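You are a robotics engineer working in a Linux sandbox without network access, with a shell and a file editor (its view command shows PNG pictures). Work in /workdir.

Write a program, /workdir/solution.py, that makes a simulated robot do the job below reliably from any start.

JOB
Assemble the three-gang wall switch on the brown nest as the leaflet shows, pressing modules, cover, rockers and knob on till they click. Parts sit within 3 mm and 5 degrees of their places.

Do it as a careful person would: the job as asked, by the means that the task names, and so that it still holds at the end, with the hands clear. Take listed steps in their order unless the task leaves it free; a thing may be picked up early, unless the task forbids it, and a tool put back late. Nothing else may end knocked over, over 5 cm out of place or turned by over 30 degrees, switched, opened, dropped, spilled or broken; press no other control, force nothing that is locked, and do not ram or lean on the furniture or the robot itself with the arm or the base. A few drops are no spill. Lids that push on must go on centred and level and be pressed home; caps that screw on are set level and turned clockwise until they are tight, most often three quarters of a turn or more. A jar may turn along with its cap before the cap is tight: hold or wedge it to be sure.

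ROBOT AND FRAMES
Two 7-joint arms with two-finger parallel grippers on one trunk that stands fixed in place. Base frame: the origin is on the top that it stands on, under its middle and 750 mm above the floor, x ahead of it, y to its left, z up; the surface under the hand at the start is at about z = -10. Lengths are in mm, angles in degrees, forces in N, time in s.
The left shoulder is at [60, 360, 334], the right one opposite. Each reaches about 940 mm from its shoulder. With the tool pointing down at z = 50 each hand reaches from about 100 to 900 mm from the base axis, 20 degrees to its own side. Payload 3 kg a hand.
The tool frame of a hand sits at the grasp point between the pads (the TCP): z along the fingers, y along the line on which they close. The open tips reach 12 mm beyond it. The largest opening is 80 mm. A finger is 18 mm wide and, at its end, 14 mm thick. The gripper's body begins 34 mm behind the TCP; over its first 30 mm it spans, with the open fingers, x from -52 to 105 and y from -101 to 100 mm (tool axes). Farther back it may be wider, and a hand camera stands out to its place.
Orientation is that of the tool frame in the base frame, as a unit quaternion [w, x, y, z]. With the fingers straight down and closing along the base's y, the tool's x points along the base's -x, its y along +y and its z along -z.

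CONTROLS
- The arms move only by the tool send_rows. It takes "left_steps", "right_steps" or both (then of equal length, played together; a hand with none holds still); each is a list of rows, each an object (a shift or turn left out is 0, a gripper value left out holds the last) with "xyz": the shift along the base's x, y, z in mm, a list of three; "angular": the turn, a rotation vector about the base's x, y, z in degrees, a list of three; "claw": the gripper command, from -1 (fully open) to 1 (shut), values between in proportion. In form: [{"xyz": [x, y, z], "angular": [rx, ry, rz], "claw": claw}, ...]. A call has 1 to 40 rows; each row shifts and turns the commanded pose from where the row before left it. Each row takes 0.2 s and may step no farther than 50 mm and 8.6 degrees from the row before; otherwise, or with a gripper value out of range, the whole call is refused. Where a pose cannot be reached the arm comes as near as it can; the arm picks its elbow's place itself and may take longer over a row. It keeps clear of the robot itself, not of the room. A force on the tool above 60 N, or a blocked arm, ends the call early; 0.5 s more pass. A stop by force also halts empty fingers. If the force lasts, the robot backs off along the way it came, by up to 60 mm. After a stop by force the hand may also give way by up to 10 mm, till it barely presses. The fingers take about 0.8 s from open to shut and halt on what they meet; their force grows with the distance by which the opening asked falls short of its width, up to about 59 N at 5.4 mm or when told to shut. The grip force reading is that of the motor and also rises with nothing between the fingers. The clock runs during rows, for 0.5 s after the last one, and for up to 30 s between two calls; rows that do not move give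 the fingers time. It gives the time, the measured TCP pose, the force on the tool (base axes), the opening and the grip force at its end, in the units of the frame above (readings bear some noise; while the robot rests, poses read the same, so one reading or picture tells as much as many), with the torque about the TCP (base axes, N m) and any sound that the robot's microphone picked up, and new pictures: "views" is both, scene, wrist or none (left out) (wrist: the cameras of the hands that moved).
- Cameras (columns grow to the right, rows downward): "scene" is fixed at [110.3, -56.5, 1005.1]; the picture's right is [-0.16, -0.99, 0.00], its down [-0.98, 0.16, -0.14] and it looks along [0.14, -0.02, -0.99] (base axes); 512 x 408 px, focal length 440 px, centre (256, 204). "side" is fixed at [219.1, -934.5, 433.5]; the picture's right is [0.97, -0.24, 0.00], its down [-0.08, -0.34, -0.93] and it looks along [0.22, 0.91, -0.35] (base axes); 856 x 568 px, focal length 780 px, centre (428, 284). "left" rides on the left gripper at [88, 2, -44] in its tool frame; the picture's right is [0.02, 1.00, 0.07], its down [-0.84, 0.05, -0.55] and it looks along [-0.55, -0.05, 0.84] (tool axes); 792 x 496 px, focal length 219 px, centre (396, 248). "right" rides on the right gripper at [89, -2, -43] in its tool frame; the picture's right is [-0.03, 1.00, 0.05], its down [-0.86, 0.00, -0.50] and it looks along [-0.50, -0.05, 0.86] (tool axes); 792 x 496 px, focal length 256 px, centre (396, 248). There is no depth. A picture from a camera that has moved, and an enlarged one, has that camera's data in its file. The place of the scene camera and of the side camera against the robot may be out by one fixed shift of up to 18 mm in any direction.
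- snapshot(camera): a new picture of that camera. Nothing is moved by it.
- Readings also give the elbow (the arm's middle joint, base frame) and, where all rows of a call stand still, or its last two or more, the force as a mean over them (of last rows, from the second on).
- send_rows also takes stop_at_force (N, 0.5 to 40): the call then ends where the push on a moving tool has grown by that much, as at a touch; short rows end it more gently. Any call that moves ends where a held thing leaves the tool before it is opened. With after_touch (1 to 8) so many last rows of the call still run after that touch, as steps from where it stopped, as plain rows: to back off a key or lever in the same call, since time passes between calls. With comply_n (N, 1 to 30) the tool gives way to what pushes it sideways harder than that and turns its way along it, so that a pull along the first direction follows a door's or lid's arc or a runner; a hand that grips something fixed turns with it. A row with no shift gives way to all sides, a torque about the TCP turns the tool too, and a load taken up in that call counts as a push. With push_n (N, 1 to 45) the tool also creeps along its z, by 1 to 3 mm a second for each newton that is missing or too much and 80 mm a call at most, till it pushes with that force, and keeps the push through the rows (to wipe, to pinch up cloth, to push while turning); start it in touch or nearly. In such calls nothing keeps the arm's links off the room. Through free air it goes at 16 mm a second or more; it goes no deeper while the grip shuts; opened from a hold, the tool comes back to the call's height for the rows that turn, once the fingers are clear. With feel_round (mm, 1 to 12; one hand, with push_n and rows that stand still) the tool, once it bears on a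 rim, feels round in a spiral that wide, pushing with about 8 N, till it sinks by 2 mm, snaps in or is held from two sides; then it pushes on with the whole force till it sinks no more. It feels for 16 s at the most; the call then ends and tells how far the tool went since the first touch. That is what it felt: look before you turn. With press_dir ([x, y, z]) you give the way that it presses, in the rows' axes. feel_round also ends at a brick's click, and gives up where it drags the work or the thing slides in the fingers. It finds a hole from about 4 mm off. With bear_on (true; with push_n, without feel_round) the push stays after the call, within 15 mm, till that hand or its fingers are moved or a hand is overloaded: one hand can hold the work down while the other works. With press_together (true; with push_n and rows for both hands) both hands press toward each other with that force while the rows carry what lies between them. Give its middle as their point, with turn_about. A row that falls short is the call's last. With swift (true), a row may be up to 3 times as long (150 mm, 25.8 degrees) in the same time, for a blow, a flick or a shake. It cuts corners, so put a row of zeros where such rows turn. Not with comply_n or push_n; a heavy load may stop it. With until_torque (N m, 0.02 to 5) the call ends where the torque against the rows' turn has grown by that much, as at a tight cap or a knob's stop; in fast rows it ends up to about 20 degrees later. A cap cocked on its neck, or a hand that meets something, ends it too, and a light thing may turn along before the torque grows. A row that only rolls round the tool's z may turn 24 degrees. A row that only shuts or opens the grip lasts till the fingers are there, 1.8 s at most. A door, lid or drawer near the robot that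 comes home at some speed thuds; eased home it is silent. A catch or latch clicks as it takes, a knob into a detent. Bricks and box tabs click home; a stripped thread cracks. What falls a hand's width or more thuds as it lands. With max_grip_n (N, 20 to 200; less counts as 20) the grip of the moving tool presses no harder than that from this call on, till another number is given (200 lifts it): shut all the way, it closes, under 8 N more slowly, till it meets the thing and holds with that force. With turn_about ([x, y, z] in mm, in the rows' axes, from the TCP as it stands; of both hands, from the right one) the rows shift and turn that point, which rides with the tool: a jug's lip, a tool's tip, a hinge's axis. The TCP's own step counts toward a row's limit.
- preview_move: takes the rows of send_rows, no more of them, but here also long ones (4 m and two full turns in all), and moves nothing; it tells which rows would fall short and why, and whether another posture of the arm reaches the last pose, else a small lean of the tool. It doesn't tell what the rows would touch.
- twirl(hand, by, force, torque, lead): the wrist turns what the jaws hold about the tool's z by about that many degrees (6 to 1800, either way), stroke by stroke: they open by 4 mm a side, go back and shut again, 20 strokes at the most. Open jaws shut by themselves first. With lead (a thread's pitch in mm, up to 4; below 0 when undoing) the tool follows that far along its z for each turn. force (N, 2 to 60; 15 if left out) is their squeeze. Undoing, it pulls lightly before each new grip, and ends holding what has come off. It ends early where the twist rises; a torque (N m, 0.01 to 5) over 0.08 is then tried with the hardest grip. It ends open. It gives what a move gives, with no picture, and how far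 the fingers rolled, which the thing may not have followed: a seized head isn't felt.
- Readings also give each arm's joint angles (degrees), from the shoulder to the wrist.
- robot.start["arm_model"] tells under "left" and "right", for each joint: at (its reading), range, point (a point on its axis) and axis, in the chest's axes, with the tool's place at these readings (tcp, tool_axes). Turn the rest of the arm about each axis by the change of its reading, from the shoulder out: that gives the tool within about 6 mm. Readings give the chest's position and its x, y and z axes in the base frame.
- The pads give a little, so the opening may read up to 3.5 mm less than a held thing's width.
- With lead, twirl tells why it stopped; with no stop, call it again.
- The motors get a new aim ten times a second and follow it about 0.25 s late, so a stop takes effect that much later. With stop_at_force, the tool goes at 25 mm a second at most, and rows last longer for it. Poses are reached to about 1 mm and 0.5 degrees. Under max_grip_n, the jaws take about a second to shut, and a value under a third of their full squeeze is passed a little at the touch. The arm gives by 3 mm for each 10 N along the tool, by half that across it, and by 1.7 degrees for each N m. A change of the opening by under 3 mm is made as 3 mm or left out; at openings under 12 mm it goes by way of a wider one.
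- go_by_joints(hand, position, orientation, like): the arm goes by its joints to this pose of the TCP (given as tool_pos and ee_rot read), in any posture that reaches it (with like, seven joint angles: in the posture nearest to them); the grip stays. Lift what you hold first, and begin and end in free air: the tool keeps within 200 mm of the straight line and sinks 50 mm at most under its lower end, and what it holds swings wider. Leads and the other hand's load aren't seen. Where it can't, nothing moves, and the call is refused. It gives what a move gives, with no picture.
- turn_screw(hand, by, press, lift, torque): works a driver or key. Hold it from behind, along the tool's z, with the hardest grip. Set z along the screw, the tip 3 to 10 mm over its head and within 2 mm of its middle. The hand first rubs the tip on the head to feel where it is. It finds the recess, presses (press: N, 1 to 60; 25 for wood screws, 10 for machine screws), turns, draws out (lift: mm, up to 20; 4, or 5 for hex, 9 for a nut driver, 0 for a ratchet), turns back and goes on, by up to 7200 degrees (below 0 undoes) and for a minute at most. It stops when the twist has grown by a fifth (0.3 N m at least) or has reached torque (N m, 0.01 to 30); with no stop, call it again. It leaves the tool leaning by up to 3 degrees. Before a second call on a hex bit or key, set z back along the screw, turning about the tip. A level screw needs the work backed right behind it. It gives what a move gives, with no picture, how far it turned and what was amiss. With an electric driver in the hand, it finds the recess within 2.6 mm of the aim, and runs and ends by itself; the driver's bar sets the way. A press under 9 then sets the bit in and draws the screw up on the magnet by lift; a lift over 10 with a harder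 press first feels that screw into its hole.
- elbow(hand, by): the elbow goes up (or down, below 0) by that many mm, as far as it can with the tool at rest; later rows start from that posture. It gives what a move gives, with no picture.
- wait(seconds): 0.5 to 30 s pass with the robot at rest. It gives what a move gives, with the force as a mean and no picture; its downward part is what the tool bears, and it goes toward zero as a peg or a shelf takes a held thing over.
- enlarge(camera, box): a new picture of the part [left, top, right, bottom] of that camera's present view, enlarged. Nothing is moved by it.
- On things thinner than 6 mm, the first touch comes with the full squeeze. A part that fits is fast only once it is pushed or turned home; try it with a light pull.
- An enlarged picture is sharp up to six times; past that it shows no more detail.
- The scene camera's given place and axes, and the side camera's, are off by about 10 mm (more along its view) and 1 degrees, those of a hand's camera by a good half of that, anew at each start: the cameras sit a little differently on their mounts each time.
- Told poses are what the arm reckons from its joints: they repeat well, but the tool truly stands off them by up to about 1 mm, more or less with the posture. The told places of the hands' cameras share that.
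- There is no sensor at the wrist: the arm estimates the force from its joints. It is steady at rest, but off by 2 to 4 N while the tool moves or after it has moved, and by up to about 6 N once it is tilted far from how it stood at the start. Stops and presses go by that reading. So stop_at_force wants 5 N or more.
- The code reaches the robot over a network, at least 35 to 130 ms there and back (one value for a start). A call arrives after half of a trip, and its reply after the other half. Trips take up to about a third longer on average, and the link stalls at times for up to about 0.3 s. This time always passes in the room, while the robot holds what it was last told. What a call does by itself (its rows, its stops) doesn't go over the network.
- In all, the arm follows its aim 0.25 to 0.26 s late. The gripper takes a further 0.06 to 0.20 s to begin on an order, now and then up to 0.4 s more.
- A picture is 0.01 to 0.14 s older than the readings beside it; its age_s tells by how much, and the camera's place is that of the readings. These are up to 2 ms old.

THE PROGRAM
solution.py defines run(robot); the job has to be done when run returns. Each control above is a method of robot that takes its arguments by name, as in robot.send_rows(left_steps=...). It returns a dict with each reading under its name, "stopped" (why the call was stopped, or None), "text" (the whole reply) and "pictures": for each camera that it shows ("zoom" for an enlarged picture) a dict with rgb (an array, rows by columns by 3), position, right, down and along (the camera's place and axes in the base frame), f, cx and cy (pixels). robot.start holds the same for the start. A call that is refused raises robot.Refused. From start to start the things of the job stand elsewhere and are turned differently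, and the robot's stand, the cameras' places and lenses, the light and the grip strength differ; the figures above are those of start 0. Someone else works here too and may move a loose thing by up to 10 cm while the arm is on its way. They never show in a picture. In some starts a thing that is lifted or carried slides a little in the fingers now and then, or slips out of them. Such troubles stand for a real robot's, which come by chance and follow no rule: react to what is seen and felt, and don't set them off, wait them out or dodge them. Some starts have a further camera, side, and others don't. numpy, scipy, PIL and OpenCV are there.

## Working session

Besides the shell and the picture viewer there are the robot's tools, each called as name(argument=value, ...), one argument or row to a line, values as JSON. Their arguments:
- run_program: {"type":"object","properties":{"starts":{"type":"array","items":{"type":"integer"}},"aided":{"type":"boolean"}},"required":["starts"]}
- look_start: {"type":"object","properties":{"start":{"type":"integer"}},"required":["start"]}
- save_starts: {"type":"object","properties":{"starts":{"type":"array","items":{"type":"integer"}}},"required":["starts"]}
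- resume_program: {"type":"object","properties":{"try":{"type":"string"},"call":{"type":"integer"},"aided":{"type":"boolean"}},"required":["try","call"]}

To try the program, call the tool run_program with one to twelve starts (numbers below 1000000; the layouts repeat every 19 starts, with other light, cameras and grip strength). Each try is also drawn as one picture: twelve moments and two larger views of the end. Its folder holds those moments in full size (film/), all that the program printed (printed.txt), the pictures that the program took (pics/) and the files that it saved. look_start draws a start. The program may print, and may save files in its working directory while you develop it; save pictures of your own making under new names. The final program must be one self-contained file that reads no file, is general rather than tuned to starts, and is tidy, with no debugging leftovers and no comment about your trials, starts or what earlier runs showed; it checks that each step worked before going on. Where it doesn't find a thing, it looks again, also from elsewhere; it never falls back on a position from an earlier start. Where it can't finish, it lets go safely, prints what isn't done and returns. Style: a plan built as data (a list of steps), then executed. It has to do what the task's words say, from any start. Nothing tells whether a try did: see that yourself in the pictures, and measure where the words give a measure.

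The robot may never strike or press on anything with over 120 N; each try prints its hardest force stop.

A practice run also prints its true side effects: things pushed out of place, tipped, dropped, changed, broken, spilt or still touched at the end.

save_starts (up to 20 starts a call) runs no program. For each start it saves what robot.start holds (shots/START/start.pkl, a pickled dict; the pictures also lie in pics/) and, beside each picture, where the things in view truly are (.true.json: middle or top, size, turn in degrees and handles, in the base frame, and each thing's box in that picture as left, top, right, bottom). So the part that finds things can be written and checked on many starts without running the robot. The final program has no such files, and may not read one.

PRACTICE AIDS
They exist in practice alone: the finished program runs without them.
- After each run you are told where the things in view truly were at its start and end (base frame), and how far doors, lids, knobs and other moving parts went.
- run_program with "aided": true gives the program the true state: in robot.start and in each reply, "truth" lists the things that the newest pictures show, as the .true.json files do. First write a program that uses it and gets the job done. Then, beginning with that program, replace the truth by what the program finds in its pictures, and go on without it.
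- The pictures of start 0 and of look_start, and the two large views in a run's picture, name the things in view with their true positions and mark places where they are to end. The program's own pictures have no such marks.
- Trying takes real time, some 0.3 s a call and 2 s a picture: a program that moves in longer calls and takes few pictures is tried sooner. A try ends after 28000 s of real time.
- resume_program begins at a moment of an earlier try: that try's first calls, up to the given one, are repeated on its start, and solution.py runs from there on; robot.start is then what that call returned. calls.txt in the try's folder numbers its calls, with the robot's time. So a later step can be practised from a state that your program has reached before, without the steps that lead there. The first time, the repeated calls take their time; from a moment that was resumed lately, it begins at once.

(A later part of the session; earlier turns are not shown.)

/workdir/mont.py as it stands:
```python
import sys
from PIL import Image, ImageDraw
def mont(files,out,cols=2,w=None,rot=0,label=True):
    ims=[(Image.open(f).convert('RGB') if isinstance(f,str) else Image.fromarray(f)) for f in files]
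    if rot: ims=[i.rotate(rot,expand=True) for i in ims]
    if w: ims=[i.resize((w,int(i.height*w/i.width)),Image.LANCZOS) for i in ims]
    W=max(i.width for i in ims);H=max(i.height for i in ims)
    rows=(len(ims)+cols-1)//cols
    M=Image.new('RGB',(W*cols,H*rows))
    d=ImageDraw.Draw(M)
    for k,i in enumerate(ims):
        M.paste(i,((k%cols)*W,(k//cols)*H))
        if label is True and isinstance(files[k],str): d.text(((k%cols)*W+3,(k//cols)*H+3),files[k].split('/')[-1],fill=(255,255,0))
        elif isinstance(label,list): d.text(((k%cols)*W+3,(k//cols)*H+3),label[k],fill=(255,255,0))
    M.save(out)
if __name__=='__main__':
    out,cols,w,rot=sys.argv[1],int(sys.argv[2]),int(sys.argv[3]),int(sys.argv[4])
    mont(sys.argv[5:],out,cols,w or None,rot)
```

View /workdir/v/c.png

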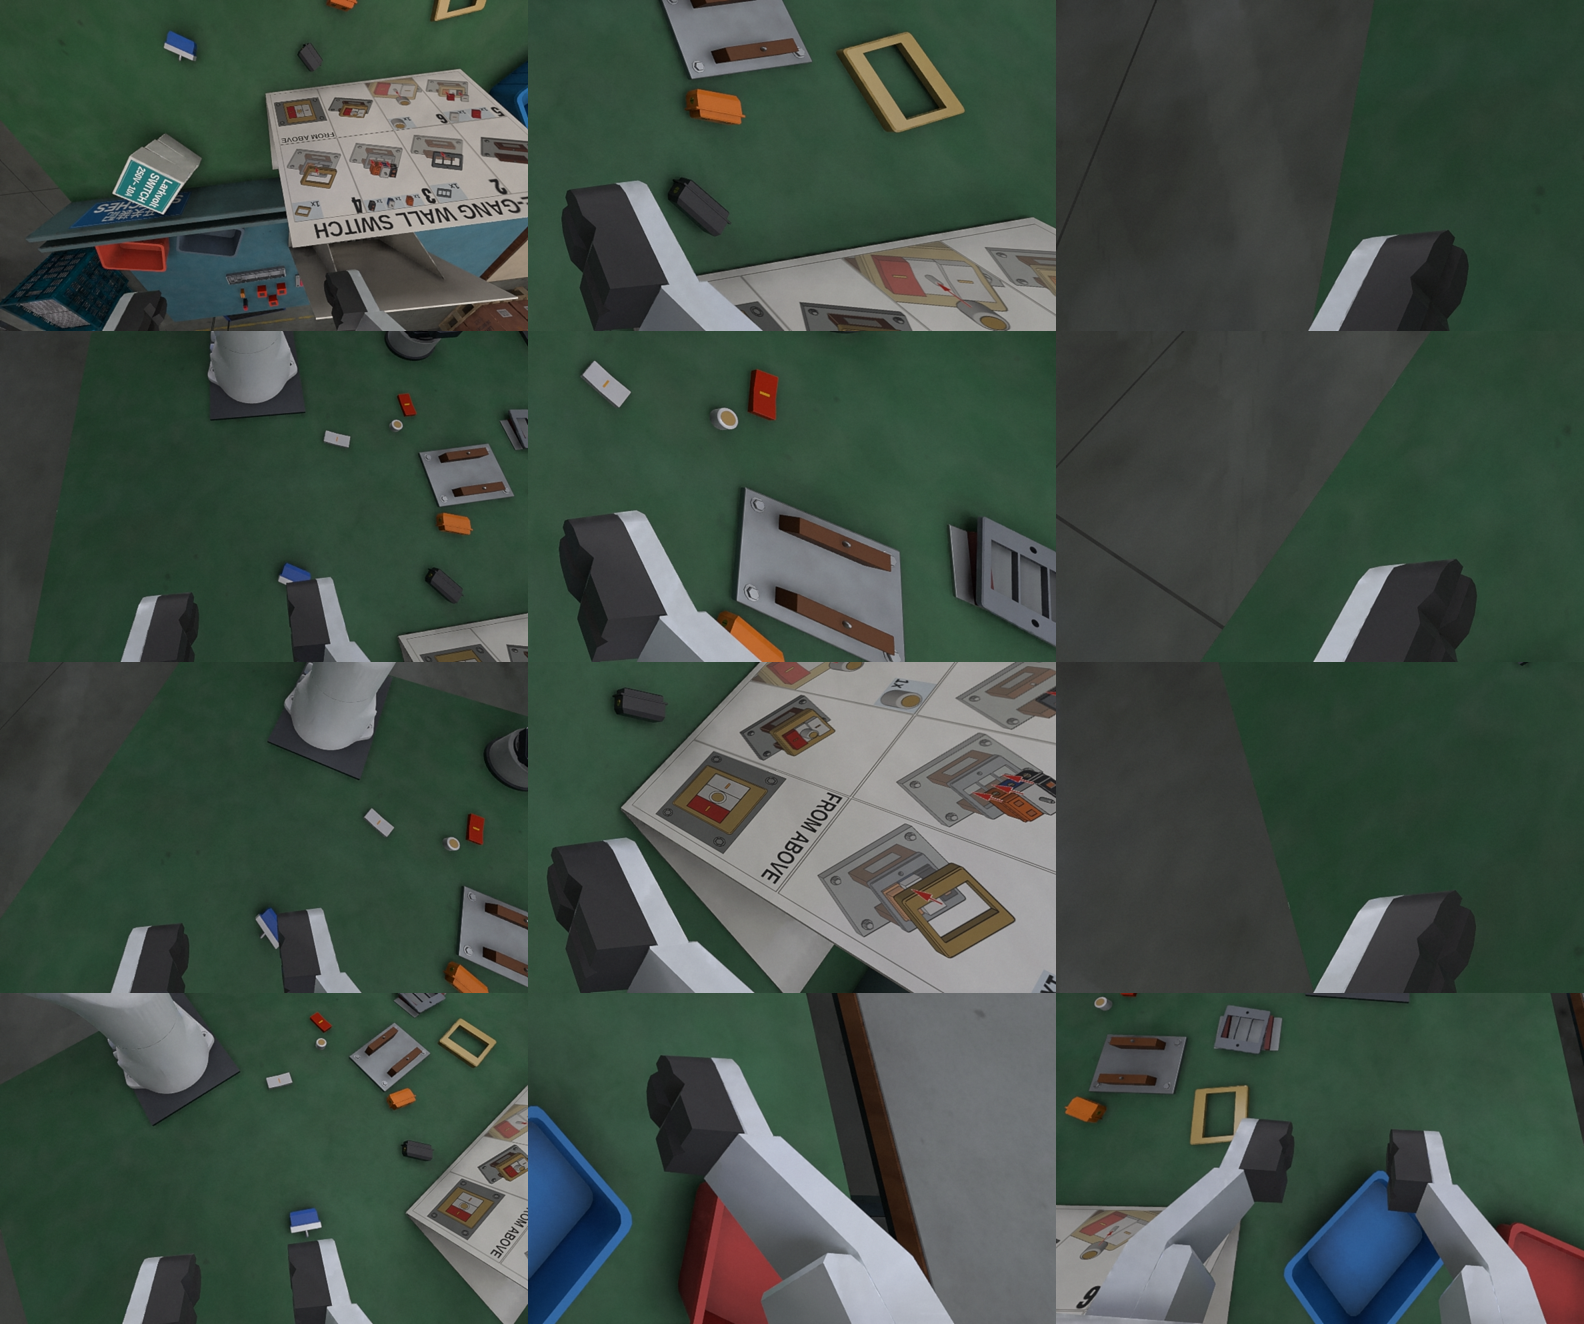

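```bash
cd /workdir && cat z_debug.py && cat lv.py && cat runs/076_start342002/pics/000_right.json; echo; cat runs/076_start342002/pics/011_zoom.json; echo; cat src/j_job.py
```

```text
# ---- debug tail (not part of the final program)
import pickle as _pk, time as _tm, builtins as _bi, traceback as _tb
np.set_printoptions(precision=1,suppress=True,linewidth=200)
import tempfile as _tf;_PICS=_tf.TemporaryFile(dir='.')
_T0=_tm.time();_F=open('debug.txt','w');_V=[];_FITS=[];_J=[];_SUM=[];_PF=[0]
import resource as _rs
def _peak(): return _rs.getrusage(_rs.RUSAGE_SELF).ru_maxrss//1024
def _log(*a): _bi.print('%4.0f'%(_tm.time()-_T0),'%dM'%_peak(),*a,file=_F,flush=True)
def print(*a): _log('PRINT',*a);_SUM.append('!'+(lambda t:'SLIP' if 'left the tool' in t else t[:150] if t.startswith('Stopped') else t.split(': ',1)[-1].replace('; trying again','')[:70])(' '.join(map(str,a))))
def _wrap(owner,name,after):
    f=owner[name] if isinstance(owner,dict) else getattr(owner,name)
    def g(*a,**k):
        r=f(*a,**k)
        try: after(r,*a,**k)
        except Exception as e: _log('LOGERR',name,repr(e))
        return r
    owner.__setitem__(name,g) if isinstance(owner,dict) else setattr(owner,name,g)
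def _p(T): return 'None' if T is None else '%s yaw%.1f tilt%.1f'%(T[:3,3],heading(T[:3,1])-90,np.degrees(np.arccos(np.clip(rigid(T)[2,2],-1,1))))
def _tp(T): return '%s yaw%.0f tilt%.0f'%(T[:3,3],heading(T[:3,1])-90,np.degrees(np.arcsin(np.clip(T[2,0],-1,1))))
def _look(v,h,*a,**k): v.id=len(_V);_pk.dump(cv2.imencode('.png',v.rgb)[1],_PICS);_V.append(dict(pose=v.pose,focal=v.focal,centre=v.centre,cast=v.cast,mat=v.mat,tool=h.pose,width=h.opening,side=h.side))
_wrap(Hand,'look',_look)
def _name(shape):
    for t in([*_J[0].bench.things.values(),_J[0].bench.stand,_J[0].bench.leaflet] if _J else []):
        if t.shape is shape: return t.name
    return ([k for k,v in globals().items() if v is shape and k[0]!='_']+['stand'])[0]
def _align(r,sights,spread,reach):
    v,sh,f=sights[-1];n=_name(sh)
    _FITS.append(dict(view=v.id,name=n,pose=f(r[0]),start=f(0*r[0]),q=r[1],screens=[(_name(s),p) for s,p in v.screens],spread=spread,reach=reach))
    if _tb.extract_stack(limit=4)[0].name!='judge': _log('   fit#%d v%d'%(len(_FITS)-1,v.id),n,'q%.2f'%r[1],r[0])
_wrap(globals(),'align',_align)
def _judge(r,s,v,t,poses,*a):
    k=[i for i in range(len(_FITS)-len(poses),len(_FITS)) if np.allclose(_FITS[i]['pose'],r[1])] if len(poses) else []
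    _log('  judge',_tb.extract_stack(limit=3)[0].name,t.name,'v%d'%v.id,'%.2f'%r[0],*(['fit#%d q%.2f'%(k[0],_FITS[k[0]]['q']),_p(r[1]),'d',(r[1]-_FITS[k[0]]['start'])[:3,3]] if k else []))
_wrap(Scout,'judge',_judge)
def _call(r,s,c,**k):
    if c=='preview_move' and 'every row is in reach' not in r['text']: _log('  preview',r['text'][:260])
    if c in('send_rows','go_by_joints','elbow','wait'):
        h='left' if 'left_steps' in k or k.get('hand')=='left' else 'right';rows=k.get(h+'_steps',[]);o={a:b for a,b in k.items() if a not in(h+'_steps','max_grip_n','hand','position','orientation','like')}
        _log('   ',c[:4],h[0],len(rows),o or '','t%.0f'%r['clock'],r[h+'_tool_pos'],'F',r[h+'_ft_force'],'w',r[h+'_width'],('q %s'%np.round(r[h+'_joint angles']).astype(int)) if len(rows)>8 or not rows else '',r.get('heard') or '',('STOP '+r['stopped'][:120]) if r['stopped'] else '')
        if r.get('heard'): _SUM.append(str(r['heard'])+'%.0f'%max(_PF[-4:]))
        _PF.append(r[h+'_ft_force'][2])
_wrap(Link,'call',_call)
_lc=Link.call
def _lc2(s,c,**k):
    try: return _lc(s,c,**k)
    except Trouble as e: _log('  REFUSED',str(e)[:400]);raise
Link.call=_lc2
_wrap(Arms,'go',lambda r,a,h,p,*x:r or (_log('NOGO',h.side,_tp(p)),_SUM.append('nogo')))
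_wrap(Hand,'swing',lambda r,h,w,*a:r or (_log('NOSWING',h.side,*w.round().astype(int)),_SUM.append('noswing')))
_wrap(Job,'__init__',lambda r,j,*a:_J.append(j))
_wrap(Job,'feel_table',lambda r,j:_log('TABLE',j.bench.table))
_wrap(Job,'find_things',lambda r,j:(_log('SIZE',j.bench.size),_SUM.append('table %.1f size %.3f'%(j.bench.table,j.bench.size)),[_log('FOUND',t.name,_p(t.pose)) for t in j.bench.things.values()]))
_wrap(globals(),'read_order',lambda r,*a:(_log('ORDER',r),_SUM.append(''.join(n[0] for n in r or '?'))))
def _nm(r,s,part,seat,*a):
    m=r
    if m: _log('MOVE',part.name,m.hand.side,'seat' if m.to_seat else 'DETOUR','cost %.1f'%m.cost,'w%.0f'%m.grip.width,'take',_tp(m.take),'put',_tp(m.goal@m.grip.hold))
_wrap(Planner,'next_move',_nm)
_wrap(Job,'pick',lambda r,j,p,m:_SUM.append(p.name[:4]+':'+m.hand.side[0].upper()+('' if m.to_seat else '~')))
_wrap(Hand,'push_down',lambda r,h,f,*a:h.link.clicks or f<30 or _SUM.append('NOCLICK'))
_wrap(Job,'carry_out',lambda r,j,s:_log('DONE',s.part))
_run=run
def run(robot):
    try: _run(robot)
    except Exception as e: _log(_tb.format_exc());_SUM.insert(0,'CRASH %r in %s'%(e,_tb.extract_tb(e.__traceback__)[-1].name))
    finally:
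        b=_J[0].bench;_SUM.append('%dMB'%_peak());_PICS.seek(0)
        for v in _V: v['jpg']=_pk.load(_PICS)
        _pk.dump(dict(views=_V,fits=_FITS,ground=b.ground.astype(np.float16),table=b.table,size=b.size,nest=b.nest.pose,leaflet=b.leaflet.pose,stand=b.stand.pose),open('log.pkl','wb'))
        _bi.print(' '.join(k+('x%d'%n if n>1 else '') for k,n in((k,len(list(g))) for k,g in itertools.groupby(_SUM)))[:900],'| %.0f s'%(_tm.time()-_T0))
_wrap(Scout,'confirm',lambda r,s,t,sc,p:_log('CONFIRM',t.name,'%.2f'%sc,_p(p),'->',_p(r)))
"""viewer: python3 lv.py RUN f12 v30 ...  -> v/l.png"""
from dev import *
def load(run):
    d=glob.glob('/workdir/runs/'+run+'*')[0] if not run.startswith('/') else run
    L=pickle.load(open(d+'/log.pkl','rb'));L['dir']=d;return L
TH=make_things()
def shape_of(n):
    if n in TH: return TH[n].shape
    if n=='stand': return stand_shape()
    if n=='leaflet': return leaflet_shape()
    return globals()[n]
def getview(L,i,screens=None):
    v=L['views'][i];V=View(cv2.imdecode(v['jpg'],1),v['pose'],v['focal'],v['centre'],[],v['cast'],v['mat'])
    V.screens=[(shape_of(n),p) for n,p in screens] if screens else [(s,v['tool']@p) for p in finger_poses(v['width']) for s in(FINGER,KNUCKLE)]+[(PALM,v['tool'])]
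    V.tool=v['tool'];V.width=v['width'];return V
def getfit(L,k):
    f=L['fits'][k];return getview(L,f['view'],f['screens']),shape_of(f['name']),f
def label(im,t):
    im=np.ascontiguousarray(im);cv2.putText(im,t,(4,16),0,.55,(0,0,0),3);cv2.putText(im,t,(4,16),0,.55,(255,255,0),1);return im
def sheet(ims,out='v/l.png',cols=None,w=None):
    cols=cols or (1 if len(ims)==1 else 2 if len(ims)<=4 else 3 if len(ims)<=9 else 4);w=w or min(792,1400//cols);h=int(w*496/792)
    S=np.zeros((h*-(-len(ims)//cols),w*cols,3),np.uint8)
    for i,(im,t) in enumerate(ims):
        s=min(w/im.shape[1],h/im.shape[0]);im=label(cv2.resize(im,None,fx=s,fy=s,interpolation=cv2.INTER_AREA)[:h,:w],t)
        S[i//cols*h:i//cols*h+im.shape[0],i%cols*w:i%cols*w+im.shape[1]]=im
    cv2.imwrite('/workdir/'+out,S[...,::-1])
if __name__=='__main__':
    ims=[]
    for a in sys.argv[1:]:
        if a[0] not in 'fvs': L=load(a);continue
        k=int(a[1:])
        if a[0]=='v': ims.append((getview(L,k).rgb,a))
        else:
            V,sh,f=getfit(L,k);ims.append((overlay(V,[(sh,f['pose' if a[0]=='f' else 'start'])],crop=False),'%s %s q%.2f'%(a,f['name'],f['q'])))
    sheet(ims)
{"position": [472.3, -214.4, 381.3], "right": [0.0557, 0.9956, 0.0755], "down": [0.8608, -0.0862, 0.5017], "along": [0.5059, 0.037, -0.8618], "f": 264.7, "cx": 396.0, "cy": 248.0, "age_s": 0.047}
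{"position": [382.3, -358.0, 477.9], "right": [0.0906, 0.9959, -0.0031], "down": [0.9069, -0.0838, -0.4131], "along": [-0.4116, 0.0346, -0.9107], "f": 645.0, "cx": -168.1, "cy": -108.4, "age_s": 0.042}
# ----------------------------------------------------------------------------------------------
# The job
# ----------------------------------------------------------------------------------------------

COVER_SEAT, ROCKER_SEAT, KNOB_SEAT = GRID_TOP - 3.9, GRID_TOP + 5, GRID_TOP + 10.75
RIM = 15    # a part that stops this far over its seat has not found its opening
ROUNDS, PRESSES = 24, 3
GENTLE_PUSH, LIGHT_PUSH, FULL_PUSH = 6, 18, 49


@dataclass(frozen=True)
class Step:
    part: str
    slot: int       # -1 is left, 1 is right
    height: float   # of the part's seat over the nest's foot
    entry: float    # how far over its seat the part begins to engage
    slant: float = 5.0      # how far it may lean and still go home under a push
    hooks: bool = False     # whether it goes on with one edge first
    clicks: bool = True


def make_plan(modules, caps):
    """The leaflet's steps, given the modules and the parts on them from left to right."""
    return [Step("grid frame", 0, BAR_TOP, 5, clicks=False),
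            *(Step(modules[slot + 1], slot, GRID_TOP, 18.2, slant=16) for slot in (0, 1, -1)),
            Step("cover frame", 0, COVER_SEAT, 10, hooks=True),
            *(Step(name, caps.index(name) - 1, ROCKER_SEAT, 5) for name in ("red rocker", "white rocker")),
            Step("knob", caps.index("knob") - 1, KNOB_SEAT, 9, slant=10)]


@dataclass
class Load:
    part: Thing
    hold: np.ndarray    # the tool's pose in the held part's frame
    width: float
    origin: np.ndarray  # where the part lay


class Job:
    def __init__(self, robot):
        self.link = Link(robot)
        self.arms = Arms(self.link)
        self.bench, self.scout, self.planner = self.arms.bench, Scout(self.arms), Planner(self.arms)
        self.plan, self.load = [], None

    def get_ready(self):
        """Calibrates the cameras high over the bench, maps it and feels for the table's height."""
        for hand in self.arms.hands:
            hand.move(shift(-30, 0, 390 - hand.pose[2, 3]) @ hand.pose, within=5)
        for hand in self.arms.hands:
            for yaw in (0, 30, -30):
                hand.move(pointing(hand.shoulder + [340, 0, 46], yaw, 55), within=5)
                if hand.calibrate():
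                    break
            else:
                raise Trouble(f"the {hand.side} camera does not show its fingers")
        self.arms.left.move(self.arms.left.parking, within=5)
        self.scout.survey()
        self.feel_table()

    def feel_table(self):
        bench = self.bench
        room = VOXEL * ndimage.distance_transform_edt(bench.bare)
        cost = norm(COARSE_PLACES - [350, -100]) + 10 * np.maximum(60 - room, 0)
        spots = COARSE_PLACES.reshape(-1, 2)[np.argsort(cost, None)[:600:20]]
        poses = [pointing((*spot, bench.table + TIP + 50)) for spot in spots]
        self.arms.go_to_any(poses, np.linspace(0, 2, len(poses)))
        hand = self.arms.active
        hand.move(shift(z=-32) @ hand.pose)
        if not hand.feel_toward([shift(z=-40) @ hand.pose], 2, 6):
            raise Trouble("the table was not felt")
        bench.table = hand.pose[2, 3] - TIP - 0.4
        hand.rise(50)

    def find_things(self):
        """Finds the nest and by it the size of things, then the grid with its stand, then the other parts."""
        bench, scout = self.bench, self.scout
        nest, grid, stand = bench.nest, bench.things["grid frame"], bench.stand
        self.need(nest)
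        scout.look_from(nest.middle, 230, tilts=(20, 35))
        view = scout.view(nest, apply(nest.pose, nest.shape.points), 10)
        nest.pose, _ = fit_pose([view], nest.shape, nest.pose, (6, 6, 0, 0, 0, 3, 3), 8)
        bench.size = size_of(nest.pose)
        self.need(grid)
        if grid.pose[2, 3] > bench.table + STAND_TOP / 2:
            under = shift(z=bench.table - grid.pose[2, 3]) @ grid.pose
            view = scout.view(stand, apply(under, stand.shape.points), 15)
            stand.pose, _ = fit_pose([view], stand.shape, under, (11, 11, 0, 0, 0, 9, 0), 13)
        scout.find(*bench.things.values())

    def need(self, thing):
        for _ in range(2):
            self.scout.find(thing)
        if thing.pose is None:
            raise Trouble(f"the {thing.name} was not found")

    def seat(self, step):
        return rigid(self.bench.nest.pose @ shift(step.slot * SLOT_PITCH, 0, step.height))

    def lies_within(self, step, beside, over, turned):
        """Whether the part lies no farther than that beside its seat and over it, and is turned no more."""
        part, seat = self.bench.things[step.part], self.seat(step)
        offset = apply(inv(seat), part.pose[:3, 3])
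        return (norm(offset[:2]) < beside and abs(offset[2]) < over
                and norm(turn_between(part.nearest_alike(seat, part.pose), rigid(part.pose))) < turned)

    def carry_out(self, step):
        """Brings the part to its seat and presses it home, going by what is seen and heard after each action."""
        part, presses = self.bench.things[step.part], 0
        self.link.clicks = 0
        for _ in range(ROUNDS):
            self.need(part)
            silent = step.clicks and not self.link.clicks
            home = self.lies_within(step, 4, 3.5, 10) if self.link.clicks else self.lies_within(step, 2, 2.5, 4)
            if home and (not silent or presses == PRESSES):
                part.pose, part.seated = self.seat(step) @ grow(self.bench.size), True
                if silent:
                    print(f"The {part.name} sits in its place, but no click was heard.")
                return
            try:
                if presses < PRESSES and self.lies_within(step, 5, step.entry + 1, step.slant):
                    presses += 1
                    self.press(part, step)
                else:
                    presses = 0
                    if not self.bring(step):
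                        self.make_room(part)
            except Trouble as trouble:
                print(f"{part.name}: {trouble}; trying again")
                self.let_go()
        raise Trouble(f"the {part.name} could not be fitted")

    def bring(self, step, due=True):
        """Takes the part to its seat or to where it lies handier. Tells whether a hand could get at it."""
        part = self.bench.things[step.part]
        move = self.reach_for(part, self.seat(step), due)
        if move is None:
            return False
        self.pick(part, move)
        self.carry(move.goal)
        if move.to_seat:
            self.insert(part, step)
            self.release()
            self.inspect(part, step)
        else:
            self.measure_hold(part, self.scout.view(part, apply(self.held_pose(), part.shape.points), 10))
            self.lower(move.goal)
            rest = self.planner.settled(part, self.held_pose())
            topples = norm(turn_between(move.goal, rigid(rest))) > TOPPLE
            self.release(topples)
            part.pose = None if topples else rest
        return True

    def reach_for(self, part, seat, due):
        """Brings a hand over the part, sees that it still lies there and returns the move to make, if there is one."""
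        for _ in range(4):
            move = self.planner.next_move(part, seat, due)
            if move is None:
                return None
            move.hand.set_opening(move.grip.width + 2 * PLAY)
            before = part.pose
            if not self.scout.check(part):
                move.hand.shunned.append(move.take)
                raise Trouble("it is not where it was")
            part.pose = part.nearest_alike(part.pose, before)
            if apart(rigid(before), rigid(part.pose)) < 4:
                return replace(move, take=rigid(part.pose) @ move.grip.hold)
        raise Trouble("it cannot be measured well")

    def make_room(self, part):
        """Looks again for a part that cannot be gripped and, if it truly lies so, lays a neighbour aside."""
        before, part.pose = part.middle, None
        self.scout.find(part)
        if part.pose is None or norm(part.middle - before) > 6:
            return
        gaps = {name: norm(thing.middle - before) - thing.shape.radius for name, thing in self.bench.things.items()
                if thing.pose is not None and not thing.seated and thing is not part}
        near = [step for step in self.plan if gaps.get(step.part, np.inf) < 120]
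        if not any(self.bring(step, due=False) for step in sorted(near, key=lambda step: gaps[step.part])):
            raise Trouble("no hand can grip it where it lies")

    def pick(self, part, move):
        hand, back = move.hand, move.grip.back
        gate = move.take @ back
        up = ([0, 0, 1] - gate[2, 1] * gate[:3, 1]) / (1 - gate[2, 1] ** 2)  # along the pads, per mm of height
        over = shift(*up * (apply(part.pose, part.shape.points)[:, 2].max() + TIP + 6 - gate[2, 3])) @ gate
        hand.move(over)
        hand.line_up(over, [(0, 0, 0)], 0.5)
        touched = hand.feel_toward([shift(*up * (gate[2, 3] - hand.pose[2, 3])) @ hand.pose @ inv(back)], 2.5, 7)
        short = (hand.pose - move.take)[:3, 3]
        if touched and short[2] > max(move.grip.bite - 0.5, 2) or norm(short[:2]) > 2.5:
            hand.shunned.append(move.take)
            hand.move(over, within=np.inf)
            raise Trouble("the fingers did not get around it")
        hand.set_opening(0)
        hold = move.grip.hold @ shift(*apply(inv(move.take), hand.pose[:3, 3]) * [1, 0, 1])
        hand.move(hand.pose @ back, pace=10, within=np.inf)
        if not -3.5 < hand.opening - move.grip.width < 3.5:
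            raise Trouble(f"the fingers closed to {hand.opening:.0f} mm instead of {move.grip.width:.0f}")
        self.load = Load(part, hold, hand.opening, rigid(part.pose))
        part.pose = None

    def held_pose(self):
        return self.arms.active.pose @ inv(self.load.hold) @ grow(self.bench.size)

    def carry(self, goal):
        part, hold, size = self.load.part, self.load.hold, self.bench.size
        hover = hover_height(part, goal, size, self.bench.relief(floor=UNSEEN))
        if not self.arms.go(self.arms.active, goal @ hold, hover, [load_points(part, hold, size)]):
            raise Trouble("there is no way to carry it")

    def measure_hold(self, part, view):
        """Sees how the part sits in the fingers."""
        hand, hold = self.arms.active, self.load.hold
        tool, held = view.pose @ inv(hand.mount), inv(hold) @ grow(self.bench.size)
        change, quality = align([(view, part.shape, lambda by: tool @ nudge(np.eye(4), by) @ held)],
                                (7, 0.4, 7, 3, 12, 2, 0), 9)
        held = nudge(np.eye(4), change) @ held
        if quality < 0.35 or hand.opening < self.load.width - 3 or not colours_fit(view, part.shape, tool @ held):
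            raise Trouble("it does not show in the fingers")
        self.load.hold = inv(part.nearest_alike(rigid(held), inv(hold)))

    def aim(self, part, step, aside):
        """Lines the held part up over its seat, or so far aside of it, by views that show both.

        Returns the seat and how far over it the part must be let go for the fingers to stay clear.
        """
        hand = self.arms.active
        for look in range(5):
            view = self.scout.view_of_work(part, self.held_pose())
            self.measure_hold(part, view)
            self.scout.follow_work(view)
            seat = part.nearest_alike(self.seat(step) @ shift(aside), self.held_pose())
            gap = release_gaps((seat @ self.load.hold)[None], self.load.width, self.bench.relief())[0]
            if gap > part.drop + 1.5:
                raise Trouble("it has slid in the fingers")
            over = shift(z=max(step.entry * self.bench.size, gap) + 2.5) @ seat @ self.load.hold
            if look and apart(over, hand.pose) < 1.5:
                break
            hand.move(shift(z=max(hand.pose[2, 3] - over[2, 3], 0)) @ over, pace=10)
            if hand.feel_toward([over], 4, 8):
                hand.rise(6)
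        hand.line_up(over, apply(inv(self.load.hold), 0.7 * part.shape.points * [1, 1, 0]), 0.25)
        return seat, gap

    def insert(self, part, step):
        """Sets the held part in as deep as the fingers allow; aims anew if it comes down askew or on a rim."""
        hand, asides = self.arms.active, (0, 1.8, -1.8)
        may_wedge = step.entry > RIM and self.load.width < 30   # a deep part pivots in a grip across its width
        for _ in range(4):
            seat, gap = self.aim(part, step, asides[0])
            if step.hooks:
                self.hook_on(shift(z=step.entry * self.bench.size) @ seat)
            floor = (seat @ self.load.hold)[2, 3] + gap - step.hooks
            hand.push_down(GENTLE_PUSH if may_wedge else LIGHT_PUSH, floor)
            if not self.link.clicks and hand.pose[2, 3] > floor + 2.5:
                self.measure_hold(part, self.scout.view_of_work(part, self.held_pose()))
            miss = (self.held_pose() - seat)[:3, 3]
            centred = norm(miss[:2]) < 2.5
            if self.link.clicks or centred and miss[2] < RIM:
                return
            asides = np.roll(asides, int(centred))
            hand.rise(15)
        raise Trouble("it does not go in")

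    def hook_on(self, level):
        """Dips the held frame's far edge behind the modules and draws it against them, so the near edge clears them."""
        hold = self.load.hold
        far = -np.copysign(1, hold[1, 3])
        dipped = shift(y=-far * WINDOW / 2) @ turn(x=-far * 4) @ shift(y=far * WINDOW / 2)
        stages = (shift(0, 1.5 * far, 2.5), shift(y=1.5 * far) @ dipped, shift(y=-1.8 * far) @ dipped,
                  shift(0, -1.5 * far, -2))
        self.arms.active.feel_toward([level @ stage @ hold for stage in stages], 0.8, 14)

    def lower(self, goal):
        """Lowers the held part straight down till it touches or is level with its goal."""
        hand = self.arms.active
        hand.feel_toward([shift(z=(goal @ self.load.hold)[2, 3] - hand.pose[2, 3]) @ hand.pose], 2, 9)

    def release(self, topples=False):
        hand, part = self.arms.active, self.load.part
        part.settle(self.held_pose())
        hand.set_opening(self.load.width + (20 if topples else 2 * PLAY))
        self.load = None
        if topples:
            hand.feel_toward(retreat(hand.pose, self.bench.table), 4, 12)
        hand.rise(30)

    def inspect(self, part, step):
        """Sees how the part lies on its seat; forgets its pose if it is not there."""
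        seat = part.nearest_alike(self.seat(step) @ grow(self.bench.size), part.pose)
        view = self.scout.view_of_work(part, shift(z=3) @ seat)
        level = [fit_pose([view], part.shape, seat, (2, 2, 4, 0, 0, 2, 0), 4)]
        askew = [fit_pose([view], part.shape, pose, (3, 3, 6, 8, 8, 3, 0), 6)
                 for pose in (seat, shift(z=step.entry / 2) @ seat, part.pose)]
        quality, pose = better(*(best_of(fit[::-1] for fit in fits if colours_fit(view, part.shape, fit[0]))
                                 for fits in (level, askew)))
        part.pose = pose if quality > 0.4 else None
        self.scout.follow_work(view)

    def press(self, part, step):
        """Sets the fingertips on the part, draws it straight and presses harder and harder till it clicks."""
        bench, seat = self.bench, self.seat(step)
        others, alone = bench.relief(part), bench.relief_of(part.shape, seat @ grow(bench.size))
        options = []
        for (rank, push), yaw, side in itertools.product(enumerate(part.pushes), (0, 180), (-1, 1)):
            fingers = finger_points(push.opening * bench.size)
            tool = seat @ pointing((side * push.offset, 0, 0), push.yaw + yaw)
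            tool = shift(z=-alone.headroom(apply(tool, fingers), 0)) @ tool
            if others.headroom(apply(tool, fingers), 0) > 0.3:
                options.append((tool, push.opening * bench.size, 2 * rank))
        tools, openings, ranks = zip(*options)
        index = self.arms.go_to_any(tools, np.array(ranks), step.entry + 16)
        hand, tool = self.arms.active, tools[index]
        hand.set_opening(openings[index])
        tips = apply(tool, [0, 0, TIP])
        amiss = apply(rigid(part.nearest_alike(part.pose, seat)) @ inv(seat), tips) - tips
        over = shift(z=7) @ shift(*amiss) @ tool
        hand.feel_toward([over], 4, 6)
        hand.line_up(over, [(0, 0, 0)], 0.6)
        hand.push_down(FULL_PUSH if step.clicks else LIGHT_PUSH, tool[2, 3] - 4, -1.3 * amiss[:2])
        hand.rise(45)
        self.inspect(part, step)

    def put_back(self):
        """Sets the held part down where it came from, or else on a free spot."""
        bench, hand, part, origin = self.bench, self.arms.active, self.load.part, self.load.origin
        goals = [origin] + [rigid(part.shape.resting(origin @ grow(bench.size), spot, bench.table))
                            for spot in bench.free_spots(part, 4)]
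        for goal in goals:
            with suppress(Trouble):
                if hand.holds():
                    self.carry(goal)
                break
        if hand.holds():
            self.lower(goal)
            self.release()

    def let_go(self):
        """Puts back what the hand still holds, and takes the fingers clear."""
        hand = self.arms.active
        if self.load is not None:
            hand.rise(15)
            self.put_back()
        if self.load is not None:
            self.load.part.last_place, self.load = hand.pose[:3, 3], None
        if hand.pose[2, 3] < self.bench.table + 110:
            hand.set_opening(hand.opening + PLAY)
            hand.rise(20)


def run(robot):
    job = Job(robot)
    try:
        job.get_ready()
        job.plan = make_plan(*job.scout.read_leaflet())
        job.find_things()
        for step in job.plan:
            job.carry_out(step)
    except Trouble as trouble:
        left = [name for name, thing in job.bench.things.items() if thing.pinches and not thing.seated]
        print(f"Stopped because {trouble}. Not fitted: {', '.join(left)}.")
    with suppress(Trouble):
        job.arms.park()
```

```bash
cd /workdir && cat src/g_bench.py && sed -n 1,135p src/h_plan.py
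```

```text
# ----------------------------------------------------------------------------------------------
# What is known of the bench
# ----------------------------------------------------------------------------------------------

CELL, COARSE, VOXEL = 2, 4, 8
LOW = 30    # the relief has tall things only up to this height
UNSEEN = 24     # how high a part reaches that has come to lie somewhere unnoticed
HANDY = (360, 0)    # where both hands work at ease
MAP_CORNER = np.array([-240, -1040])
MAP_PLACES = MAP_CORNER + CELL * lattice(np.arange(600) + 0.5, np.arange(1040) + 0.5)
COARSE_PLACES = MAP_PLACES[COARSE // 2::COARSE, COARSE // 2::COARSE]


def map_cells(points):
    cells = ((points[..., :2] - MAP_CORNER) / CELL).astype(int)
    return tuple(cells[..., axis].clip(0, MAP_PLACES.shape[axis] - 1) for axis in (0, 1))


def raise_map(heights, shape, pose):
    window = tuple(slice(cells.min(), cells.max() + 1) for cells in map_cells(apply(pose, shape.points)))
    tops = shape.heights(pose, MAP_PLACES[window].reshape(-1, 2))
    heights[window] = np.maximum(heights[window], tops.reshape(heights[window].shape))


class Relief:
    """How high things reach over each spot of the bench."""

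    def __init__(self, heights):
        self.maps = {0: heights}

    def headroom(self, points, margin):
        """How far the lowest of each set of points stays over all that stands within a margin of it."""
        if margin not in self.maps:
            self.maps[margin] = cv2.dilate(self.maps[0], disc(margin / CELL))
        return (points[..., 2] - self.maps[margin][map_cells(points)]).min(-1)


class Bench:
    def __init__(self, hands):
        self.things = make_things()
        self.nest = self.things["nest"]
        self.stand = Thing("stand", stand_shape())
        self.leaflet = Thing("leaflet", leaflet_shape())
        self.table, self.size = -10.0, 0.98
        self.robot_parts = [(POST, np.eye(4))] + [(ARM_BASE, shift(*hand.shoulder[:2])) for hand in hands]
        self.plates = [(ARM_PLATE, shift(*hand.shoulder[:2])) for hand in hands]
        self.keep_off = [((0, 0), 0, 500, 40)]  # upright capsules: place, low end, high end and radius
        self.keep_off += [(hand.shoulder[:2], low, hand.shoulder[2], radius)
                          for hand in hands for low, radius in ((0, 90), (hand.shoulder[2], 120))]
        self.bare = np.zeros(COARSE_PLACES.shape[:2], bool)     # where the mat or a small thing has been seen
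        self.ground = self.distances = None

    def fixtures(self):
        return self.robot_parts + ([] if self.leaflet.pose is None else [(EASEL, self.leaflet.pose)])

    def small_things(self, but=None):
        return [(thing.shape, thing.pose) for thing in (*self.things.values(), self.stand)
                if thing.pose is not None and thing is not but]

    def facing_front(self, pose):
        return max(pose, pose @ turn(z=180), key=lambda each: each[:3, 1] @ self.leaflet.pose[:3, 1])

    def note_bare_mat(self, view):
        pixels = view.project(np.insert(COARSE_PLACES, 2, self.table, -1))
        bare = (likeness(view, pixels)["mat"] > 0.6) & unexplained(view, pixels)
        self.bare |= ndimage.binary_opening(bare, np.ones((3, 3)))

    def map_ground(self):
        """Maps what stays put. Whatever hides the mat and is not known counts as a stack of boxes."""
        ground = np.full(MAP_PLACES.shape[:2], self.table, np.float32)
        for shape, pose in self.fixtures():
            raise_map(ground, shape, pose)
        self.ground = ground
        heights = self.relief().maps[0]
        self.bare |= ndimage.binary_dilation((heights > ground + 1)[::COARSE, ::COARSE])
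        for shape, pose in self.plates:
            raise_map(heights, shape, shift(z=20) @ pose)
        known = heights[::COARSE, ::COARSE] > self.table + 1
        clutter = ndimage.binary_opening(~self.bare & ~ndimage.binary_dilation(known, disc(3)), disc(2))
        clutter = ndimage.binary_dilation(clutter, disc(2)) & ~self.bare & ~known
        ground[clutter.repeat(COARSE, 0).repeat(COARSE, 1)] = self.table + 135
        self.ground = np.minimum(ground, np.float32(self.table + LOW))
        self.map_distances(ground[COARSE // 2::COARSE, COARSE // 2::COARSE])

    def map_distances(self, tops):
        """Maps how far each voxel lies from the robot's own body and from things of these heights."""
        levels = VOXEL * np.arange(0.5, 80, dtype=np.float32)
        airs = [(tops < max(level, self.table + 1)).astype(np.uint8) for level in levels]
        beside = VOXEL * np.minimum([cv2.distanceTransform(air, cv2.DIST_L2, 0) for air in airs], len(tops))
        radii = [norm(COARSE_PLACES - place) for place, *_ in self.keep_off]
        self.distances = np.zeros((*tops.shape, len(levels)), np.float32)
        for index, level in enumerate(levels):
            gaps = [np.hypot(aside, level - level.clip(low, high)) - radius
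                    for aside, (_, low, high, radius) in zip(radii, self.keep_off)]
            gaps.append(np.sqrt((beside ** 2 + (levels[:, None, None] - level) ** 2).min(0)) - VOXEL / 2)
            self.distances[..., index] = np.min(gaps, 0)

    def room(self, points, radius=0):
        """How far each set of balls stays from all tall things and, if they have a radius, over all low ones."""
        voxels = np.moveaxis((points - [*MAP_CORNER, 0]) / VOXEL - 0.5, -1, 0)
        gaps = ndimage.map_coordinates(self.distances, voxels, order=1, mode="nearest")
        return (np.minimum(gaps, points[..., 2] - self.table - 20) if radius else gaps).min(-1) - radius

    def relief(self, but=None, floor=0):
        heights = np.maximum(self.ground, np.float32(self.table + floor))
        for shape, pose in self.small_things(but):
            raise_map(heights, shape, pose)
        return Relief(heights)

    def relief_of(self, shape, pose):
        heights = np.full_like(self.ground, self.table)
        raise_map(heights, shape, pose)
        return Relief(heights)

    def free_spots(self, part, count):
        """Some places on the bare mat, between the part and the nest, where it can be set down."""
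        rise = self.relief(part).maps[0][::COARSE, ::COARSE] - self.table
        room = VOXEL * ndimage.distance_transform_edt(rise < 1)
        cost = (0.15 * norm(COARSE_PLACES - part.last_place[:2]) + 0.2 * norm(COARSE_PLACES - self.nest.middle[:2])
                + 0.2 * norm(COARSE_PLACES - HANDY) + 1.5 * np.maximum(220 - self.distances[..., 15], 0))
        cost[room < part.shape.radius + 32] = np.inf
        spots = []
        while len(spots) < count and np.isfinite(cost.min()):
            spots.append(COARSE_PLACES[np.unravel_index(cost.argmin(), cost.shape)])
            cost[norm(COARSE_PLACES - spots[-1]) < 130] = np.inf
        return spots


# ----------------------------------------------------------------------------------------------
# Ways through free air
# ----------------------------------------------------------------------------------------------


def crowding(room):
    return np.where(room > 5, 2 * np.clip(1 - room / 35, 0, 1) ** 2, np.inf)


class Arms:
    """Both hands, of which one works while the other is parked."""

    def __init__(self, link):
        self.left, self.right = self.hands = [Hand(link, side) for side in ("left", "right")]
        self.bench = Bench(self.hands)
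        self.active = self.right

    def clearance(self, hand, points, radius=0):
        """How far each set of balls on an arm stays from the things on the bench and from the other arm."""
        other = self.left if hand is self.right else self.right
        gaps = cdist(other.parked_arm, points.reshape(-1, 3)).min(0).reshape(points.shape[:-1]).min(-1)
        return np.minimum(self.bench.room(points, radius), gaps - ARM_BERTH - radius)

    def stances(self, hand, tools):
        """Postures for these tool poses, the index of each one's pose, and how awkward each is."""
        postures, indices = hand.chain.solve(tools)
        _, balls, hinges = hand.chain.bulk(postures)
        cramp = 4 * (np.clip(1 - hand.chain.margins(postures) / 18, 0, 1) ** 2).sum(1)
        twist = 1.5 * hinges[:, 2] ** 2 + np.where(np.abs(postures[:, 4]) < 95, (postures[:, 4] / 120) ** 2, np.inf)
        return postures, indices, cramp + twist + crowding(self.clearance(hand, balls, ARM_RADIUS))

    def strain(self, hand, tools, relief):
        """How awkward each tool pose is for a hand: 0 if it is easy, infinite if it cannot be taken."""
        costs, body = np.full(len(tools), np.inf), apply_each(tools, HAND_POINTS)
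        headroom = relief.headroom(body, 6)
        free = np.flatnonzero(headroom > 1)
        _, indices, efforts = self.stances(hand, tools[free])
        np.minimum.at(costs, free[indices], efforts)
        costs[free] += crowding(self.clearance(hand, body[free])) + np.maximum(7 - headroom[free], 0)
        for pose in hand.shunned:
            costs += 6 * (np.abs((tools - pose) * [60, 60, 60, 1]).max((1, 2)) < 10)
        return costs

    def room(self, hand, postures, body=HAND_POINTS):
        tools, balls, _ = hand.chain.bulk(postures)
        return np.minimum(self.clearance(hand, apply_each(tools, body)), self.clearance(hand, balls, ARM_RADIUS))

    def ladder(self, hand, posture, least):
        """The postures through which an arm passes as its tool goes straight up, from the least height on."""
        rungs, tool = [], hand.chain.tool_at(posture)
        room = min(self.room(hand, posture[None])[0] - 3, 5)
        for height in (0, 18, 36, 55, 80, 110, 145, 185, 230, 280, 330):
            options = hand.chain.follow(posture, shift(z=least + height) @ tool)
            posture = next((each for each in options if self.room(hand, each[None])[0] >= room), None)
            if posture is None:
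                break
            rungs.append(tuple(posture))
        return rungs

    def way(self, hand, start, pose, above, tips, lift=0):
        """Postures between which the arm can swing, from straight over a posture to straight over a pose; or None.

        tips: points on the fingers and on what they hold.
        """
        relief, body = self.bench.relief(floor=UNSEEN), np.vstack([HAND_POINTS, tips])

        @cache
        def free(a, b):
            span = np.abs(np.subtract(a, b)).max()
            postures = np.linspace(a, b, int(span / 2.5) + 3)
            tools = hand.chain.state(postures)[0]
            path = tools[:, :3, 3]
            stray = norm(path[:, None] - np.linspace(path[0], path[-1], 20)).min(1).max()
            arch = np.minimum(8 + span * (0.5 - np.abs(np.linspace(-0.5, 0.5, len(path)))), 35)
            if stray > 180 or path[:, 2].min() < path[[0, -1], 2].min() - 40:
                return False
            room = self.room(hand, postures, body)
            return (np.all(relief.headroom(apply_each(tools, body), 10) > arch)
                    and np.all(room > np.minimum(arch + room[[0, -1]].min() - 14, 18)))

        goals, _, efforts = self.stances(hand, pose[None])
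        ups, random = self.ladder(hand, start, lift), np.random.default_rng(0)
        for goal in goals[np.argsort(efforts)[:np.isfinite(efforts).sum()][:12:3]]:
            ends = sorted(itertools.product(enumerate(ups), enumerate(self.ladder(hand, goal, max(above, lift)))),
                          key=lambda pair: pair[0][0] + pair[1][0])
            easy = [((each[0] + each[2]).clip(-99, 99), -20, 0, 130, 0, 70, each[6]) for each in (start, goal)]
            others = random.normal((start + goal + sum(np.array(easy))) / 4, 25, (30, 7))
            others = map(tuple, others[hand.chain.margins(others).min(1) > 5])
            for stops, ((_, up), (_, down)) in itertools.product(((), *zip(easy), easy, *zip(others)), ends):
                if all(itertools.starmap(free, itertools.pairwise((up, *stops, down)))):
                    return np.array([up, *stops, down])
        return None

    def go(self, hand, pose, above=0.0, load=()):
        """Takes a hand to so far above a pose to which it can then go straight down. Tells whether it got there."""
        tips = np.vstack([finger_points(hand.opening), *load])
        for lift in (0, 80):
            way = self.way(hand, hand.reading("joint angles"), pose, above, tips, lift)
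            if way is None:
                break
            if hand is not self.active:
                self.park()
                self.active = hand
            if hand.swing(way, 90 if load else 300) and hand.can_reach(pose):
                hand.move(shift(z=above) @ pose)
                return True
        hand.shunned.append(pose)
        return False

    def park(self):
        """Takes the working hand out of the way. If it is hemmed in, it first goes back the way it came."""
        hand, trail = self.active, self.active.trail[-4:]
        while not self.go(hand, hand.parking):
            if not trail:
                raise Trouble(f"the {hand.side} hand finds no way out")
            hand.hop(hand.reading("joint angles"), trail.pop(), 300)

    def go_to_any(self, poses, costs=0.0, above=0.0):
        """Takes the handiest hand to so far above the best of these poses and returns that pose's index."""
        relief = self.bench.relief()
        table = np.array([self.strain(hand, np.reshape(poses, (-1, 4, 4)), relief) + 1.5 * (hand is not self.active)
                          + costs + [apart(hand.pose, pose) / 400 for pose in poses] for hand in self.hands])
        for side, index in zip(*np.unravel_index(np.argsort(table, None)[:8], table.shape)):
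            if np.isfinite(table[side, index]) and self.go(self.hands[side], poses[index], above):
                return index
        raise Trouble("neither hand can get there")


# ----------------------------------------------------------------------------------------------
# Choosing grips and moves
# ----------------------------------------------------------------------------------------------

PLAY, LOOK_HEIGHT, AWKWARD = 3.0, 38, 6
TOPPLE = 50     # a part that is set down with more lean than this falls toward the hand
```

save_starts(
  starts=[342002],
)

```text
shots/342002: start.pkl, pics/000_scene.true.json, pics/000_right.true.json, pics/000_left.true.json, pics/000_side.true.json
```

```bash
cd /workdir && ls shots | tr '\n' ' '; echo; cat dev.py | head -60; ls runs | wc -l; du -sh runs; df -h . | tail -1; nproc; grep -n "FINGER\|KNUCKLE\|PALM" -A3 src/b_shapes.py
```

```text
0 1 10 11 12 13 14 15 16 17 18 2 3 342002 4 5 6 7 8 9 
import glob, pickle, sys, time
for _f in sorted(glob.glob('/workdir/src/*.py')): exec(compile(open(_f).read(),_f,'exec'))
from mont import mont
np.set_printoptions(precision=2,suppress=True,linewidth=200)
def toolpose(read,h):
    q=read[h+'_ee_rot'];T=np.eye(4);T[:3,:3]=Rotation.from_quat(q[1:]+q[:1]).as_matrix();T[:3,3]=read[h+'_tool_pos'];return T
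def campose(p):
    T=np.eye(4);T[:3,:3]=Rotation.from_matrix(np.stack([p['right'],p['down'],p['along']],1)).as_matrix();T[:3,3]=p['position'];return T
def overlay(view,items,crop=True,up=1,gain=1.0,pad=20):
    im=np.clip(view.rgb*float(gain),0,255).astype(np.uint8)
    if up!=1: im=cv2.resize(im,None,fx=up,fy=up,interpolation=cv2.INTER_CUBIC)
    P=[]
    for shape,pose in items:
        pr=EdgeProbe(view,shape,pose,1,0.12)
        if not len(pr.points): continue
        pl,su=pr.nearest(np.zeros(len(pr.points)),max(0.2,0.8/pr.scale))
        px=(pr.pixels+.5)*up-.5;P.append(px)
        for (u,v),s in zip(px,su): cv2.circle(im,(int(u*16),int(v*16)),20,(0,255,255) if s>.4 else (255,0,255),-1,cv2.LINE_AA,4)
    if crop and P:
        P=np.vstack(P);a=np.maximum(P.min(0)-pad,0).astype(int);b=(P.max(0)+pad).astype(int);im=im[a[1]:b[1],a[0]:b[0]]
    return im
def sample_ids(shape):
    """(body, i, j, share) for each edge sample"""
    out=[];pts=[]
    for k,body in enumerate(shape.solids+shape.holes):
        for ends,pair in body.edges:
            a,b=body.points[ends];n=int(norm(b-a)/shape.spacing+0.6)
            for s in (np.arange(n)+.5)/max(n,1): out.append((k,ends[0],ends[1],s));pts.append(a+s*(b-a))
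    pts=np.array(pts);real=np.ones(len(pts),bool)
    for h in shape.holes: real&=h.distance(pts)>-0.02
    return [o for o,r in zip(out,real) if r]
def pts_of(shape,ids):
    B=shape.solids+shape.holes
    return np.array([B[k].points[i]*(1-s)+B[k].points[j]*s for k,i,j,s in ids])
def fit_params(make,par,free,groups,widths=(0.8,0.5,0.35,0.25,0.2,0.15),prior=1.5):
    """groups: dict(sights=[(view,pose_at)],value,spread). joint GN over shape parameters"""
    par=dict(par);p0=dict(par)
    for width in widths:
        shape=make(**par);ids=sample_ids(shape);P0=pts_of(shape,ids)
        D=[(pts_of(make(**{**par,k:par[k]+.01}),ids)-P0) for k in free]
        n=len(free)+sum(len(g['spread']) for g in groups);H=np.zeros((n,n));b=np.zeros(n);o=len(free);Q=[]
        for i,k in enumerate(free): H[i,i]+=1/prior**2;b[i]+=(p0[k]-par[k])/prior**2
        for g in groups:
            sp=np.maximum(np.array(g['spread'],float),1e-4);m=len(sp);g['o']=o
            for view,pose_at in g['sights']:
                T=pose_at(g['value']);pr=EdgeProbe(view,shape,T,3*width,0.12)
                if not len(pr.points): continue
                J=np.zeros((len(pr.points),n))
                for i in range(m): J[:,o+i]=100*pr.moves(pose_at(g['value']+.01*np.eye(m)[i]))
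                base=pr.points
                for i in range(len(free)):
                    pr.points=base+D[i][pr.index];J[:,i]=100*pr.moves(T)
                pl,su=pr.nearest(np.zeros(len(base)),width);w=pr.weight*su/(4*width**2)
                H+=(J.T*w)@J;b+=(J.T*w)@pl;Q.append(pr.weight@su/pr.weight.sum())
            for i in range(m): H[o+i,o+i]+=1/sp[i]**2;b[o+i]-=g['value'][i]/sp[i]**2
            o+=m
        x=np.linalg.solve(H,b)
        for i,k in enumerate(free): par[k]+=x[i]
        for g in groups: g['value']=g['value']+x[g['o']:g['o']+len(g['spread'])]
    sd=np.sqrt(np.diag(np.linalg.inv(H)))
190
12G	runs
/dev/vda        252G   14G   68G  17% /
2
96:FINGER = finger_shape()
97:KNUCKLE = Shape([box((-11, 11), (2, 27), (-37, -24))])
98:PALM_BOXES = (((-20, 20), (-101, 101), (-45, -34)), ((-30, 30), (-102, 102), (-100, -45)),
99-              ((-52, -26), (-13, 13), (-92, -48)))
100:PALM = Shape([box(*spans) for spans in PALM_BOXES])
101-CAMERA_BOXES = (((72, 105), (-20, 20), (-87, -55)), ((35, 66), (-7, 7), (-110, -79)))
102:HAND_POINTS = np.vstack([*map(skin, PALM_BOXES + CAMERA_BOXES), *(circle(96, z) for z in range(-260, -99, 32))])
103-EASEL = Shape([Convex(outline(424, 196, 0, at=(0, 96)) + outline(424, 8, 5, at=(0, 3))
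104-                      + outline(424, 10, 266, at=(0, 154)))])
105-ARM_PLATE = Shape([Convex(block(258, 196, -25, 0, at=(-31, 0)), "grey")])
```

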